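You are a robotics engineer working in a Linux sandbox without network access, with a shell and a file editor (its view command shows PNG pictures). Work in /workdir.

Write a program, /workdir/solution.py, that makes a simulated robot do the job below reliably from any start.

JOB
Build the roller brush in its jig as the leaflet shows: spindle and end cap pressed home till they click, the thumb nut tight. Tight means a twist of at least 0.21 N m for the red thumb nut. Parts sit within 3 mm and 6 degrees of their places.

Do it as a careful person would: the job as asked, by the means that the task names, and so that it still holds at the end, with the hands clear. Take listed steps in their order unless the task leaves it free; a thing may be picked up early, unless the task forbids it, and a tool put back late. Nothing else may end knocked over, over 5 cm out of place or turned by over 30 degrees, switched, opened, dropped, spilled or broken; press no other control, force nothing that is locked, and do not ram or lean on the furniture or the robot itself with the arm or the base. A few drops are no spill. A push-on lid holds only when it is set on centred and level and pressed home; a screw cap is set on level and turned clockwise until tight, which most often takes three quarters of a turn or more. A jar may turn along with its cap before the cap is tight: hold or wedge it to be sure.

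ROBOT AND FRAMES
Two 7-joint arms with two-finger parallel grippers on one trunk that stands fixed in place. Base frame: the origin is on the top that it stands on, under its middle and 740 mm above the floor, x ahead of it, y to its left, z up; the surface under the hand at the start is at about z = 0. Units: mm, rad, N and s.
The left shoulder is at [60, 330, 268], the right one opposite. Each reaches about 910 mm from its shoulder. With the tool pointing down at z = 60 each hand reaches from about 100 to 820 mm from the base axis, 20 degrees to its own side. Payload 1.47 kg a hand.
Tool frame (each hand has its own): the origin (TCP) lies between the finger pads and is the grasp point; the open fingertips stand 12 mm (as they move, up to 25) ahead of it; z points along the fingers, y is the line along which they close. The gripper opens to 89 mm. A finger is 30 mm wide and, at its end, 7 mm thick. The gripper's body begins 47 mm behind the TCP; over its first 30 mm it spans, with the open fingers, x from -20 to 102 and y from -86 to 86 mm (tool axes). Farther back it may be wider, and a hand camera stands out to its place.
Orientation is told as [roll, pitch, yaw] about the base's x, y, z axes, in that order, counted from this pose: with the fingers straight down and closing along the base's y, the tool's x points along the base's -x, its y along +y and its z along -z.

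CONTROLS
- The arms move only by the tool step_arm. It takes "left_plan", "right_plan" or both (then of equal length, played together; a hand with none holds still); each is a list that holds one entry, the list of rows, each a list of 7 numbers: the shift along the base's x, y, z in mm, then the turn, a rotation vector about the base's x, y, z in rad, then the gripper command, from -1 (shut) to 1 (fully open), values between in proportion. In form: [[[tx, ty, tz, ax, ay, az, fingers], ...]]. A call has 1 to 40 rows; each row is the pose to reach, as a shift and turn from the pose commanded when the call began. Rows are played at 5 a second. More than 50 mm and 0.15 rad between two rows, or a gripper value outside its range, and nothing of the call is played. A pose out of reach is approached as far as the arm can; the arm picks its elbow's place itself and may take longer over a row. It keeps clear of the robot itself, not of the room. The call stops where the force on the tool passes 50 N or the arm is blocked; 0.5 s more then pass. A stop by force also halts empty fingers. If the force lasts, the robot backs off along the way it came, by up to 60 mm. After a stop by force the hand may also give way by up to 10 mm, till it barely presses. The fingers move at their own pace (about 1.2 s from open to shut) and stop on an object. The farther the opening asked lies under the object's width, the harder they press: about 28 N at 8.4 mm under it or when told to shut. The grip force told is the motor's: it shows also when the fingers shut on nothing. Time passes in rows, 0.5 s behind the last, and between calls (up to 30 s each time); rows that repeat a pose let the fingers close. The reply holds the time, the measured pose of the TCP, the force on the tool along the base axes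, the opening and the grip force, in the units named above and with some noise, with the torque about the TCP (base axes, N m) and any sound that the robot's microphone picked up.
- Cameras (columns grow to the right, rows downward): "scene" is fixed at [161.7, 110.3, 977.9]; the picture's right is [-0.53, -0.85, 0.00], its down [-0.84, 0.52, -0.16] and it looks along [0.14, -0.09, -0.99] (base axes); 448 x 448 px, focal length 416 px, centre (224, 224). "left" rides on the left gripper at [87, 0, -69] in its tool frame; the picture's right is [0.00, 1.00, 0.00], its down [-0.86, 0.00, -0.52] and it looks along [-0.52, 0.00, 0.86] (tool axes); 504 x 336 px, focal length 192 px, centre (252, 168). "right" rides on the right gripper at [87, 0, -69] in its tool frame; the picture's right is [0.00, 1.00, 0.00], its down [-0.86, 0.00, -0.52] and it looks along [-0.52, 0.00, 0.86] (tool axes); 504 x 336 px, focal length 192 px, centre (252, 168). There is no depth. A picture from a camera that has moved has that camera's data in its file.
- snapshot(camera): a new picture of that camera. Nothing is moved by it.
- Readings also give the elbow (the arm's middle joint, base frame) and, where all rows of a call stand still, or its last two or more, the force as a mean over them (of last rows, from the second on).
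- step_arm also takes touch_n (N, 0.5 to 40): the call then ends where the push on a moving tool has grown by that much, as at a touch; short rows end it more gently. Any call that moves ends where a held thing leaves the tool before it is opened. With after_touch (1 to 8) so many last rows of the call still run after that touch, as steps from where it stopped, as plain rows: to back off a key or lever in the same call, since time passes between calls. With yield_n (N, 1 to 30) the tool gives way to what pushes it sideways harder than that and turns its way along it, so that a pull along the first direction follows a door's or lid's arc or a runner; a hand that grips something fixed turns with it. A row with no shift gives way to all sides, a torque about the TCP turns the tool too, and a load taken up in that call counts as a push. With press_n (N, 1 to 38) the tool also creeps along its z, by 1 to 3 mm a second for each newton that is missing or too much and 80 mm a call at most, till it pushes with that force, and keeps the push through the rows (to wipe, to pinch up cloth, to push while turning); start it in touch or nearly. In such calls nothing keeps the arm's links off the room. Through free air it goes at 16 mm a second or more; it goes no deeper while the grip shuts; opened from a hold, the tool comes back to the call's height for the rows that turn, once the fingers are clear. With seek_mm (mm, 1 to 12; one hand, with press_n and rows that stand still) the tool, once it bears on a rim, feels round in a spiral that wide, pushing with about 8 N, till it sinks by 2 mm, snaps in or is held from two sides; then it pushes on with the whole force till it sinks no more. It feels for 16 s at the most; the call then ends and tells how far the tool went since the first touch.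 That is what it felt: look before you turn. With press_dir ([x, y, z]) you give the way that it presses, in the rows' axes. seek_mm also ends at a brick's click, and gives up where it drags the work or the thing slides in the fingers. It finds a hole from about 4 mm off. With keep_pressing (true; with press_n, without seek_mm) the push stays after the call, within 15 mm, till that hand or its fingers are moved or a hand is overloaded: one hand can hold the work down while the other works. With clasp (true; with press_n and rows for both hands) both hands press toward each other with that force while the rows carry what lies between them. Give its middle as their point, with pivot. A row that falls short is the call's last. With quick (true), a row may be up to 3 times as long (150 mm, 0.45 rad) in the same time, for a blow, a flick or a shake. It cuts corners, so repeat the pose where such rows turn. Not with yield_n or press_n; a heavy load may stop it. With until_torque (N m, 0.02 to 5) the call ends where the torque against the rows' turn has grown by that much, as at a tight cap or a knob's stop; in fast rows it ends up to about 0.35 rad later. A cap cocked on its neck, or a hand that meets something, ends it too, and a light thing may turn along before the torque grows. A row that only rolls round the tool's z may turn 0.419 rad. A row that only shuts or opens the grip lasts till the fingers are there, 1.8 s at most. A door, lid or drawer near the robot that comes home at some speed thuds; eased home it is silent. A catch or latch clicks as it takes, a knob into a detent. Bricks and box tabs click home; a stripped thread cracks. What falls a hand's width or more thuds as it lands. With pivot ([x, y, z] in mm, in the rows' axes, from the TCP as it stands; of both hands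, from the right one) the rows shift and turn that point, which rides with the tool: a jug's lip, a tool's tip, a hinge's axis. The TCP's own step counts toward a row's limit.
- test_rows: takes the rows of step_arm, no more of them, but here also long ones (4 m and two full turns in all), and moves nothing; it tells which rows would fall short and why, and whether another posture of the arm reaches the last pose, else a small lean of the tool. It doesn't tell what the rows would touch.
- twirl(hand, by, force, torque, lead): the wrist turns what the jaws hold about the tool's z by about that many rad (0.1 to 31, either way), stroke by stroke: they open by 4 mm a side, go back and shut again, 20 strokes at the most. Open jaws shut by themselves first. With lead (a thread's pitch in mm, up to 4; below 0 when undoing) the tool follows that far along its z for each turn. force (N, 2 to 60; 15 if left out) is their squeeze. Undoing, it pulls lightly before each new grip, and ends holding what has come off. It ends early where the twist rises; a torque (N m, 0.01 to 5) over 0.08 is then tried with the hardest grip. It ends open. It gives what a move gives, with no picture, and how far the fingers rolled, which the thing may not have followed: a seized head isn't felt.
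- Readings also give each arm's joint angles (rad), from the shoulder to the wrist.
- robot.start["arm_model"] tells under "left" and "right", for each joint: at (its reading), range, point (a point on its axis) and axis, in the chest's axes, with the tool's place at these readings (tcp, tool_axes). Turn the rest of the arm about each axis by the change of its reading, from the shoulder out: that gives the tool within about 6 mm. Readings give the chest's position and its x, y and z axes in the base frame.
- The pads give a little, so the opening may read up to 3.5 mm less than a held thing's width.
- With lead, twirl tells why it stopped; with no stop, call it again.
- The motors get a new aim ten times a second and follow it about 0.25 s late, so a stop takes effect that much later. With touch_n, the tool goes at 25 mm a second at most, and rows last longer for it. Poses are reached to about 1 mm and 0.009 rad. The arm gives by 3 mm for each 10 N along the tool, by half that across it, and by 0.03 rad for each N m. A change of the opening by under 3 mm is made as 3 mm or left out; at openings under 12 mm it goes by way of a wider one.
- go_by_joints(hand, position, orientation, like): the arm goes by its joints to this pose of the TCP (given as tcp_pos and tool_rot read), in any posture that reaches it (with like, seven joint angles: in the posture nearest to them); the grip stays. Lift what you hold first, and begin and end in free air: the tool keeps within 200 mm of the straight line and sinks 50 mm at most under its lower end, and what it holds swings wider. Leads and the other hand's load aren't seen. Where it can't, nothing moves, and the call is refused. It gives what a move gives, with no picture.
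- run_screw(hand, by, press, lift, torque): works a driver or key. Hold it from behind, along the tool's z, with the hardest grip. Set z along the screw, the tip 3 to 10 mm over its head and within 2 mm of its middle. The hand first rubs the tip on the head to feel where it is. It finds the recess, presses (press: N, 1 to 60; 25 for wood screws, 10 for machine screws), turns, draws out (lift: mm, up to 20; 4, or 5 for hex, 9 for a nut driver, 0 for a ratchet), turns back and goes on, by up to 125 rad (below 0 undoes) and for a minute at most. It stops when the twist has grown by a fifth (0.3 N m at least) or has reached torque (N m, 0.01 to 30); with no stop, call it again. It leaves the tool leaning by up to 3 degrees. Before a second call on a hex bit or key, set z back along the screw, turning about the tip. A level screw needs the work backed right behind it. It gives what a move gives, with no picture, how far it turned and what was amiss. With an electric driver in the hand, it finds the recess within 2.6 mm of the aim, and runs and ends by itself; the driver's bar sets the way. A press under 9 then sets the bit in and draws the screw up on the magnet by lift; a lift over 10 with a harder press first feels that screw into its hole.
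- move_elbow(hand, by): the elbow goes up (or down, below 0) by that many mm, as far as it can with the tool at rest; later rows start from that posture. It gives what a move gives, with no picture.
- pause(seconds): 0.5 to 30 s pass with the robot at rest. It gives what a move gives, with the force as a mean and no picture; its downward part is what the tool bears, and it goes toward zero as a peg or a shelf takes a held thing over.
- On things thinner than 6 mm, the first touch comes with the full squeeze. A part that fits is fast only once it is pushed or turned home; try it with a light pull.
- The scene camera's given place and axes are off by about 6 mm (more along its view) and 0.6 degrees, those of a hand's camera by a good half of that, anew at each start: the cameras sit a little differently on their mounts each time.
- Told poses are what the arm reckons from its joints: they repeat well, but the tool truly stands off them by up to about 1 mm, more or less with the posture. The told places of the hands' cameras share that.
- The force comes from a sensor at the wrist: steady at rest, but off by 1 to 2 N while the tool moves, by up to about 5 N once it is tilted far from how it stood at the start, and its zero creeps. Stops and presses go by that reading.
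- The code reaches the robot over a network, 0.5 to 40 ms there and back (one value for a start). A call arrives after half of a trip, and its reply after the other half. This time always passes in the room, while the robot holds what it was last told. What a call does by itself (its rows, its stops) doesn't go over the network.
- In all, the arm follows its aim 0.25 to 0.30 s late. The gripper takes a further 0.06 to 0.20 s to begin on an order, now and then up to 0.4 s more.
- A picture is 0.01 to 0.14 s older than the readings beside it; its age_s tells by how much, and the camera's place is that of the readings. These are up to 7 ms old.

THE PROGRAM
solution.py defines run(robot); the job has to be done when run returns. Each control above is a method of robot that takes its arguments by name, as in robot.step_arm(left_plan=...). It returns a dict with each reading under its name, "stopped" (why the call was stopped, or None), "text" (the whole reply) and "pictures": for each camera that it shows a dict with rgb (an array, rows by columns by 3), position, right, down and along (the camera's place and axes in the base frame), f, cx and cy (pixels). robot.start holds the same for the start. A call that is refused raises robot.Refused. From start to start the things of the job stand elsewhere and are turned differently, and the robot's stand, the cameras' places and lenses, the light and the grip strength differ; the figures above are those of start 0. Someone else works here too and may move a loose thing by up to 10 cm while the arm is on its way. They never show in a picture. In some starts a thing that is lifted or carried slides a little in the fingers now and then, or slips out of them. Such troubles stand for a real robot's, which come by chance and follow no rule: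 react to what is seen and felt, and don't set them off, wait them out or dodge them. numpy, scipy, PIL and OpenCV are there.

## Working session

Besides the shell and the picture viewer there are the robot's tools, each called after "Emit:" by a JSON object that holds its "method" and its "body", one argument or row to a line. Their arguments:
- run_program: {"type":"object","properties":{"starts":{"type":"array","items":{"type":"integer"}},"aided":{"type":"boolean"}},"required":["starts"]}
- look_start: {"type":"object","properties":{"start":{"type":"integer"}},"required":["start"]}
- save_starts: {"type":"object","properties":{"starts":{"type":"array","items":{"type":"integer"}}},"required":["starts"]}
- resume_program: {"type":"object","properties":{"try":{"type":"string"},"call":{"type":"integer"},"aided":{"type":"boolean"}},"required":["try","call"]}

Start 0 reads:
time_s: 0.0
left_tcp_pos: [391.6, 246.9, 355.6]
left_tool_rot: [0.0, -0.002, 0.0]
left_ft_force: [0.0, 0.0, 0.0]
left_torque: [0.0, 0.0, 0.0]
left_grip_width: 88.8
left_grasp_force: 0.0
left_joint angles: [1.456, -0.782, -0.775, 2.077, -0.52, 1.665, -2.347]
left_elbow: [76.0, 513.0, 501.9]
right_tcp_pos: [381.4, -88.5, 312.8]
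right_tool_rot: [0.0, 0.002, 0.0]
right_ft_force: [0.0, 0.0, 0.0]
right_torque: [0.0, 0.0, 0.0]
right_grip_width: 88.8
right_grasp_force: 0.2
right_joint angles: [0.784, -0.264, -0.122, 2.068, -0.031, 1.335, -2.468]
right_elbow: [46.0, -353.0, 563.9]
chest position: [-0.0, -0.0, 268.0]
chest axes: [[1.0, 0.0, 0.0], [0.0, 1.0, 0.0], [0.0, 0.0, 1.0]]
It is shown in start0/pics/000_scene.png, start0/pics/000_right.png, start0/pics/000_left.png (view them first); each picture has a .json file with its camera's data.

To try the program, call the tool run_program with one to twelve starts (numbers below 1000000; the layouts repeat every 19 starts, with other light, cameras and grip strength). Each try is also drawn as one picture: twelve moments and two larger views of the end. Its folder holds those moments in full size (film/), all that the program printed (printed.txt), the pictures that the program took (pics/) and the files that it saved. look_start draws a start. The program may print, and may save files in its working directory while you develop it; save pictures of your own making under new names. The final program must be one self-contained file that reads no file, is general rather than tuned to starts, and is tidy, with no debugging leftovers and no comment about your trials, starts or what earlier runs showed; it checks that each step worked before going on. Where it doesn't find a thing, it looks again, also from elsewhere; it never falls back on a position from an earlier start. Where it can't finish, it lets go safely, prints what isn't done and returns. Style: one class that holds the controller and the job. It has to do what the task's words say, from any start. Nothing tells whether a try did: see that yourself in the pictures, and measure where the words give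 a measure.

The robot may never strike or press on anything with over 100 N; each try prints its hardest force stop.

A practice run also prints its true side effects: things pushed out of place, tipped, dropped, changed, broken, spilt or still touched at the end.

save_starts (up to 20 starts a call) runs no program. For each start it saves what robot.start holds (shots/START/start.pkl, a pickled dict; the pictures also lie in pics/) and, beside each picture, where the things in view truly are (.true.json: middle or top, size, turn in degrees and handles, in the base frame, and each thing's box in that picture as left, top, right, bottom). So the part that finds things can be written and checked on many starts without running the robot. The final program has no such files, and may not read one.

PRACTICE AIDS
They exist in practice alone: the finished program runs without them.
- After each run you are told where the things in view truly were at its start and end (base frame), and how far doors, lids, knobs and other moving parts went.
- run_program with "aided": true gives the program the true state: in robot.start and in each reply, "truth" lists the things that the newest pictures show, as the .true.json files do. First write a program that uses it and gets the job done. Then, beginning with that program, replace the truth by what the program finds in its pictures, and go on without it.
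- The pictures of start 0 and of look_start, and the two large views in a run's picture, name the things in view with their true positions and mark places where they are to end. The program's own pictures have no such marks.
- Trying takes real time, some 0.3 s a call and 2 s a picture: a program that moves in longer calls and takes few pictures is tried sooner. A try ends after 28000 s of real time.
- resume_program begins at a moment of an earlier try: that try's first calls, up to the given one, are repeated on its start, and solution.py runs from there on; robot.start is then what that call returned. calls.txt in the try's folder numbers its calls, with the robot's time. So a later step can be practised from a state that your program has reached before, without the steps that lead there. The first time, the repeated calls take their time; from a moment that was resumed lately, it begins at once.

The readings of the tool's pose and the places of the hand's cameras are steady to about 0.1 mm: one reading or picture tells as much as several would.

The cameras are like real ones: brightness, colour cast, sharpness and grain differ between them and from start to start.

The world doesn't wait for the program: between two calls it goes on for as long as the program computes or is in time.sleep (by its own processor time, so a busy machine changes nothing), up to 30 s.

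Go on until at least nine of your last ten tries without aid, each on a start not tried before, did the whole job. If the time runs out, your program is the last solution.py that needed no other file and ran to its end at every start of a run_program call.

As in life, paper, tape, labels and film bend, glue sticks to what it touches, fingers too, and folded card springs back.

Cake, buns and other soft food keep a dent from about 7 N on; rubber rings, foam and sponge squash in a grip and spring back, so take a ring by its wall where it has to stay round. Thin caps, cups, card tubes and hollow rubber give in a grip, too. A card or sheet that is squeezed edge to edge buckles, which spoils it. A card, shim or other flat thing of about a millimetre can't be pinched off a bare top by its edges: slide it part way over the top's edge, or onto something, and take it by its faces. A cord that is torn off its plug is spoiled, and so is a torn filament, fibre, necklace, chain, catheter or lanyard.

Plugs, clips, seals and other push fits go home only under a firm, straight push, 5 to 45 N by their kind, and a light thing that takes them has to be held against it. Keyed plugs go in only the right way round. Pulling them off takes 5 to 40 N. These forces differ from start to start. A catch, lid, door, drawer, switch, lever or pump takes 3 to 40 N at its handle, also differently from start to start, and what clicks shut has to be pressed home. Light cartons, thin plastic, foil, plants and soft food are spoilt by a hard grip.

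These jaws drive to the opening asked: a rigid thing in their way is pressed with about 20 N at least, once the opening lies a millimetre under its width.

```bash
cd /workdir; ls -laR . | head -50; cat start0/pics/*.json; nproc; free -g; python3 -c "import cv2, scipy, numpy; print(cv2.__version__, scipy.__version__, numpy.__version__)"; pip list 2>/dev/null
```

```text
.:
total 16
drwxr-xr-x  4 agent agent 4096 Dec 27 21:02 .
drwxr-xr-x 22 root  root  4096 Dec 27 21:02 ..
drwxr-xr-x  2 agent agent 4096 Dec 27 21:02 pics
drwxr-xr-x  3 agent agent 4096 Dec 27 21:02 start0

./pics:
total 8
drwxr-xr-x 2 agent agent 4096 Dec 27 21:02 .
drwxr-xr-x 4 agent agent 4096 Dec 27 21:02 ..

./start0:
total 12
drwxr-xr-x 3 agent agent 4096 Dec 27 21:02 .
drwxr-xr-x 4 agent agent 4096 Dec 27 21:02 ..
drwxr-xr-x 2 agent agent 4096 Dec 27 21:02 pics

./start0/pics:
total 848
drwxr-xr-x 2 agent agent   4096 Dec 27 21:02 .
drwxr-xr-x 3 agent agent   4096 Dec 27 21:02 ..
-rw-r--r-- 1 agent agent    192 Jan  1  1970 000_left.json
-rw-r--r-- 1 agent agent 268574 Jan  1  1970 000_left.png
-rw-r--r-- 1 agent agent    193 Jan  1  1970 000_right.json
-rw-r--r-- 1 agent agent 242727 Jan  1  1970 000_right.png
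-rw-r--r-- 1 agent agent    196 Jan  1  1970 000_scene.json
-rw-r--r-- 1 agent agent 330889 Jan  1  1970 000_scene.png
{"position": [305.1, 246.7, 425.8], "right": [-0.0002, 1.0, -0.0002], "down": [0.8548, 0.0002, 0.519], "along": [0.519, -0.0001, -0.8548], "f": 191.9, "cx": 252.0, "cy": 168.0, "age_s": 0.031}{"position": [294.4, -88.3, 382.0], "right": [0.0015, 1.0, -0.0002], "down": [0.8562, -0.0012, 0.5167], "along": [0.5167, -0.001, -0.8562], "f": 191.9, "cx": 252.0, "cy": 168.0, "age_s": 0.016}{"position": [161.7, 110.3, 977.9], "right": [-0.5302, -0.8479, 0.0], "down": [-0.8365, 0.5231, -0.1629], "along": [0.1382, -0.0864, -0.9866], "f": 416.3, "cx": 224.0, "cy": 224.0, "age_s": 0.033}2
               total        used        free      shared  buff/cache   available
Mem:               3           0           3           0           0           3
Swap:              0           0           0
4.12.0 1.16.1 2.3.5
```

View /workdir/start0/pics/000_scene.png

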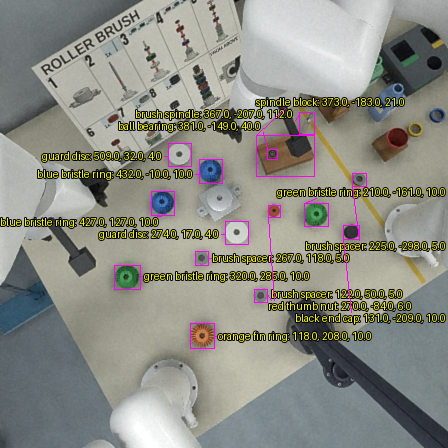

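View /workdir/start0/pics/000_right.png

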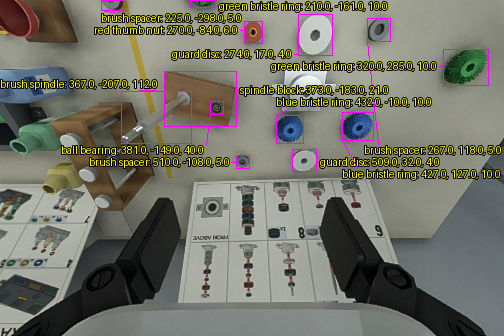

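View /workdir/start0/pics/000_left.png

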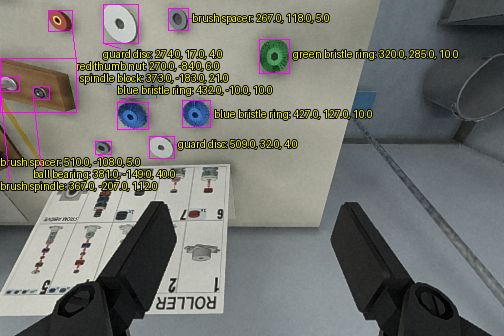

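Emit:
{"method": "save_starts", "body": {
  "starts": [0,1,2,3,4,5,6,7,8,9,10,11,12,13,14,15,16,17,18]
}}

```text
shots/0: start.pkl, pics/000_scene.true.json, pics/000_right.true.json, pics/000_left.true.json
shots/1: start.pkl, pics/000_scene.true.json, pics/000_right.true.json, pics/000_left.true.json
shots/2: start.pkl, pics/000_scene.true.json, pics/000_right.true.json, pics/000_left.true.json
shots/3: start.pkl, pics/000_scene.true.json, pics/000_right.true.json, pics/000_left.true.json
shots/4: start.pkl, pics/000_scene.true.json, pics/000_right.true.json, pics/000_left.true.json
shots/5: start.pkl, pics/000_scene.true.json, pics/000_right.true.json, pics/000_left.true.json
shots/6: start.pkl, pics/000_scene.true.json, pics/000_right.true.json, pics/000_left.true.json
shots/7: start.pkl, pics/000_scene.true.json, pics/000_right.true.json, pics/000_left.true.json
shots/8: start.pkl, pics/000_scene.true.json, pics/000_right.true.json, pics/000_left.true.json
shots/9: start.pkl, pics/000_scene.true.json, pics/000_right.true.json, pics/000_left.true.json
shots/10: start.pkl, pics/000_scene.true.json, pics/000_right.true.json, pics/000_left.true.json
shots/11: start.pkl, pics/000_scene.true.json, pics/000_right.true.json, pics/000_left.true.json
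shots/12: start.pkl, pics/000_scene.true.json, pics/000_right.true.json, pics/000_left.true.json
shots/13: start.pkl, pics/000_scene.true.json, pics/000_right.true.json, pics/000_left.true.json
shots/14: start.pkl, pics/000_scene.true.json, pics/000_right.true.json, pics/000_left.true.json
shots/15: start.pkl, pics/000_scene.true.json, pics/000_right.true.json, pics/000_left.true.json
shots/16: start.pkl, pics/000_scene.true.json, pics/000_right.true.json, pics/000_left.true.json
shots/17: start.pkl, pics/000_scene.true.json, pics/000_right.true.json, pics/000_left.true.json
shots/18: start.pkl, pics/000_scene.true.json, pics/000_right.true.json, pics/000_left.true.json
```

```bash
cd /workdir; ls -R shots/0; cat shots/0/pics/000_scene.true.json; echo; python3 -c "
import pickle
d=pickle.load(open('shots/0/start.pkl','rb'))
for k,v in d.items():
    if k=='pictures':
        for c,p in v.items(): print(c,{a:(b if a!='rgb' else b.shape) for a,b in p.items()})
    else: print(k,':',v)
"
```

```text
shots/0:
pics
start.pkl

shots/0/pics:
000_left.json
000_left.png
000_left.true.json
000_right.json
000_right.png
000_right.true.json
000_scene.json
000_scene.png
000_scene.true.json
{"time_s": 0.0, "things": [{"name": "guard disc", "centre": [509.0, 32.0, 4.0], "size": [54.0, 54.0, 8.0], "yaw": -91.0, "tilt": 0, "foot_top_z": [0.0, 8.0], "box": [168, 143, 191, 166]}, {"name": "green bristle ring", "centre": [210.0, -161.0, 10.0], "size": [52.0, 53.0, 20.0], "yaw": 121.0, "tilt": 0, "foot_top_z": [0.0, 20.0], "box": [304, 203, 328, 226]}, {"name": "brush spacer", "centre": [122.0, 50.0, 5.0], "size": [30.0, 30.0, 10.0], "yaw": 31.0, "tilt": 0, "foot_top_z": [0.0, 10.0], "box": [254, 289, 267, 302]}, {"name": "blue bristle ring", "centre": [432.0, -10.0, 10.0], "size": [52.0, 53.0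, 20.0], "yaw": 158.0, "tilt": 0, "foot_top_z": [0.0, 20.0], "box": [199, 159, 222, 183]}, {"name": "brush spacer", "centre": [225.0, -298.0, 5.0], "size": [30.0, 30.0, 10.0], "yaw": 105.0, "tilt": 0, "foot_top_z": [0.0, 10.0], "box": [352, 173, 366, 186]}, {"name": "orange fin ring", "centre": [118.0, 208.0, 10.0], "size": [52.0, 53.0, 20.0], "yaw": -170.0, "tilt": 0, "foot_top_z": [0.0, 20.0], "box": [190, 323, 214, 348]}, {"name": "brush spacer", "centre": [267.0, 118.0, 5.0], "size": [30.0, 30.0, 10.0], "yaw": -105.0, "tilt": 0, "foot_top_z": [0.0, 10.0], "box": [195, 251, 208, 265]}, {"name": "blue bristle ring", "centre": [427.0, 127.0, 10.0], "size": [52.0, 53.0, 20.0], "yaw": 174.0, "tilt": 0, "foot_top_z": [0.0, 20.0], "box": [151, 191, 174, 215]}, {"name": "brush spacer", "centre": [510.0, -108.0, 5.0], "size": [30.0, 30.0, 10.0], "yaw": -174.0, "tilt": 0, "foot_top_z": [0.0, 10.0]}, {"name": "green bristle ring", "centre": [320.0, 285.0, 10.0], "size": [52.0, 53.0, 20.0], "yaw": 32.0, "tilt": 0, "foot_top_z": [0.0, 20.0], "box": [114, 265, 140, 289]}, {"name": "guard disc", "centre": [274.0, 17.0, 4.0], "size": [54.0, 54.0, 8.0], "yaw": 4.0, "tilt": 0, "foot_top_z": [0.0, 8.0], "box": [225, 221, 248, 244]}, {"name": "ball bearing", "centre": [381.0, -149.0, 40.0], "size": [22.0, 22.0, 7.0], "yaw": -103.0, "tilt": 0, "foot_top_z": [36.0, 43.0], "box": [267, 149, 277, 159]}, {"name": "brush spindle", "centre": [367.0, -207.0, 112.0], "size": [24.0, 24.0, 212.0], "yaw": -103.0, "tilt": 0, "foot_top_z": [6.0, 218.0], "box": [299, 112, 314, 134]}, {"name": "red thumb nut", "centre": [270.0, -84.0, 6.0], "size": [28.0, 28.0, 12.0], "yaw": 127.0, "tilt": 0, "foot_top_z": [0.0, 12.0], "box": [268, 205, 280, 217]}, {"name": "black end cap", "centre": [131.0, -209.0, 10.0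], "size": [32.0, 32.0, 19.0], "yaw": 51.0, "tilt": 0, "foot_top_z": [0.0, 19.0], "box": [343, 225, 359, 239]}, {"name": "spindle block", "centre": [373.0, -183.0, 21.0], "size": [120.0, 70.0, 41.0], "yaw": -103.0, "tilt": 0, "foot_top_z": [0.0, 41.0], "box": [256, 135, 314, 176]}]}
stopped : None
text : time_s: 0.0
left_tcp_pos: [391.6, 246.9, 355.6]
left_tool_rot: [0.0, -0.002, 0.0]
left_ft_force: [0.0, 0.0, 0.0]
left_torque: [0.0, 0.0, 0.0]
left_grip_width: 88.8
left_grasp_force: 0.0
left_joint angles: [1.456, -0.782, -0.775, 2.077, -0.52, 1.665, -2.347]
left_elbow: [76.0, 513.0, 501.9]
right_tcp_pos: [381.4, -88.5, 312.8]
right_tool_rot: [0.0, 0.002, 0.0]
right_ft_force: [0.0, 0.0, 0.0]
right_torque: [0.0, 0.0, 0.0]
right_grip_width: 88.8
right_grasp_force: 0.2
right_joint angles: [0.784, -0.264, -0.122, 2.068, -0.031, 1.335, -2.468]
right_elbow: [46.0, -353.0, 563.9]
chest position: [-0.0, -0.0, 268.0]
chest axes: [[1.0, 0.0, 0.0], [0.0, 1.0, 0.0], [0.0, 0.0, 1.0]]
time_s : 0.0
left_tcp_pos : [391.6, 246.9, 355.6]
left_tool_rot : [0.0, -0.002, 0.0]
left_ft_force : [0.0, 0.0, 0.0]
left_torque : [0.0, 0.0, 0.0]
left_grip_width : 88.8
left_grasp_force : 0.0
left_joint angles : [1.456, -0.782, -0.775, 2.077, -0.52, 1.665, -2.347]
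left_elbow : [76.0, 513.0, 501.9]
right_tcp_pos : [381.4, -88.5, 312.8]
right_tool_rot : [0.0, 0.002, 0.0]
right_ft_force : [0.0, 0.0, 0.0]
right_torque : [0.0, 0.0, 0.0]
right_grip_width : 88.8
right_grasp_force : 0.2
right_joint angles : [0.784, -0.264, -0.122, 2.068, -0.031, 1.335, -2.468]
right_elbow : [46.0, -353.0, 563.9]
chest position : [-0.0, -0.0, 268.0]
chest axes : [[1.0, 0.0, 0.0], [0.0, 1.0, 0.0], [0.0, 0.0, 1.0]]
scene {'position': array([161.7, 110.3, 977.9]), 'right': array([-0.5302, -0.8479,  0.    ]), 'down': array([-0.8365,  0.5231, -0.1629]), 'along': array([ 0.1382, -0.0864, -0.9866]), 'f': 416.3, 'cx': 224.0, 'cy': 224.0, 'age_s': 0.033, 'rgb': (448, 448, 3)}
right {'position': array([294.4, -88.3, 382. ]), 'right': array([ 1.5e-03,  1.0e+00, -2.0e-04]), 'down': array([ 0.8562, -0.0012,  0.5167]), 'along': array([ 0.5167, -0.001 , -0.8562]), 'f': 191.9, 'cx': 252.0, 'cy': 168.0, 'age_s': 0.016, 'rgb': (336, 504, 3)}
left {'position': array([305.1, 246.7, 425.8]), 'right': array([-2.e-04,  1.e+00, -2.e-04]), 'down': array([8.548e-01, 2.000e-04, 5.190e-01]), 'along': array([ 5.190e-01, -1.000e-04, -8.548e-01]), 'f': 191.9, 'cx': 252.0, 'cy': 168.0, 'age_s': 0.031, 'rgb': (336, 504, 3)}
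arm_model : {'left': {'at': [1.45613, -0.78208, -0.77475, 2.07764, -0.51976, 1.66574, -2.3466], 'range': [[-3.05433, 3.05433], [-2.02458, 2.05949], [-3.05433, 3.05433], [-0.05236, 3.15905], [-3.05433, 3.05433], [-1.65806, 3.10669], [-3.05433, 3.05433]], 'point': [[60.0, 330.0, 0.0], [60.0, 330.0, 0.0], [36.4, 535.1, 207.9], [75.9, 512.9, 234.4], [337.6, 301.1, 334.2], [337.6, 301.1, 334.2], [391.1, 247.0, 237.3]], 'axis': [[0.0, 0.0, -1.0], [0.9934, 0.1144, 0.0], [0.0806, -0.7001, -0.7095], [0.6531, 0.5748, -0.493], [-0.6974, 0.7102, -0.0958], [0.7134, 0.7008, 0.0016], [-0.0019, -0.0003, 1.0]], 'slides': [False, False, False, False, False, False, False], 'tcp': [391.4, 247.0, 87.5], 'tool_axes': [[-1.0, -0.0007, -0.0019], [-0.0007, 1.0, 0.0003], [0.0019, 0.0003, -1.0]]}, 'right': {'at': [0.7833, -0.26337, -0.12165, 2.06891, -0.03176, 1.335, -2.46755], 'range': [[-3.05433, 3.05433], [-2.02458, 2.05949], [-3.05433, 3.05433], [-0.05236, 3.15905], [-3.05433, 3.05433], [-1.65806, 3.10669], [-3.05433, 3.05433]], 'point': [[60.0, -330.0, 0.0], [60.0, -330.0, 0.0], [5.9, -383.8, 282.9], [46.1, -352.9, 296.5], [322.1, -135.9, 291.6], [322.1, -135.9, 291.6], [381.5, -88.5, 194.5]], 'axis': [[0.0, 0.0, 1.0], [-0.7056, 0.7086, 0.0], [-0.1845, -0.1837, 0.9655], [-0.6173, 0.7861, 0.0316], [0.76, 0.6063, -0.2343], [-0.6235, 0.7818, 0.0008], [-0.001, 0.0002, -1.0]], 'slides': [False, False, False, False, False, False, False], 'tcp': [381.3, -88.4, 44.7], 'tool_axes': [[-1.0, 0.0008, 0.001], [0.0008, 1.0, 0.0002], [-0.001, 0.0002, -1.0]]}}
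```

```bash
cd /workdir; mkdir -p v; python3 -c "
import pickle, cv2, numpy as np
def L(s): return pickle.load(open(f'shots/{s}/start.pkl','rb'))
d=L(0)
im=d['pictures']['scene']['rgb']
cv2.imwrite('v/a.png',cv2.resize(im[:,:,::-1],None,fx=3,fy=3,interpolation=cv2.INTER_CUBIC))
for k in range(3):
  ims=[L(s)['pictures']['scene']['rgb'] if s<19 else np.zeros((448,448,3),np.uint8) for s in range(1+k*6,1+k*6+6)]
  m=np.vstack([np.hstack(ims[:3]),np.hstack(ims[3:])])
  cv2.imwrite(f'v/m{k}.png',cv2.resize(m[:,:,::-1],None,fx=1.4,fy=1.4,interpolation=cv2.INTER_CUBIC))
"
```

```text
(no output)
```

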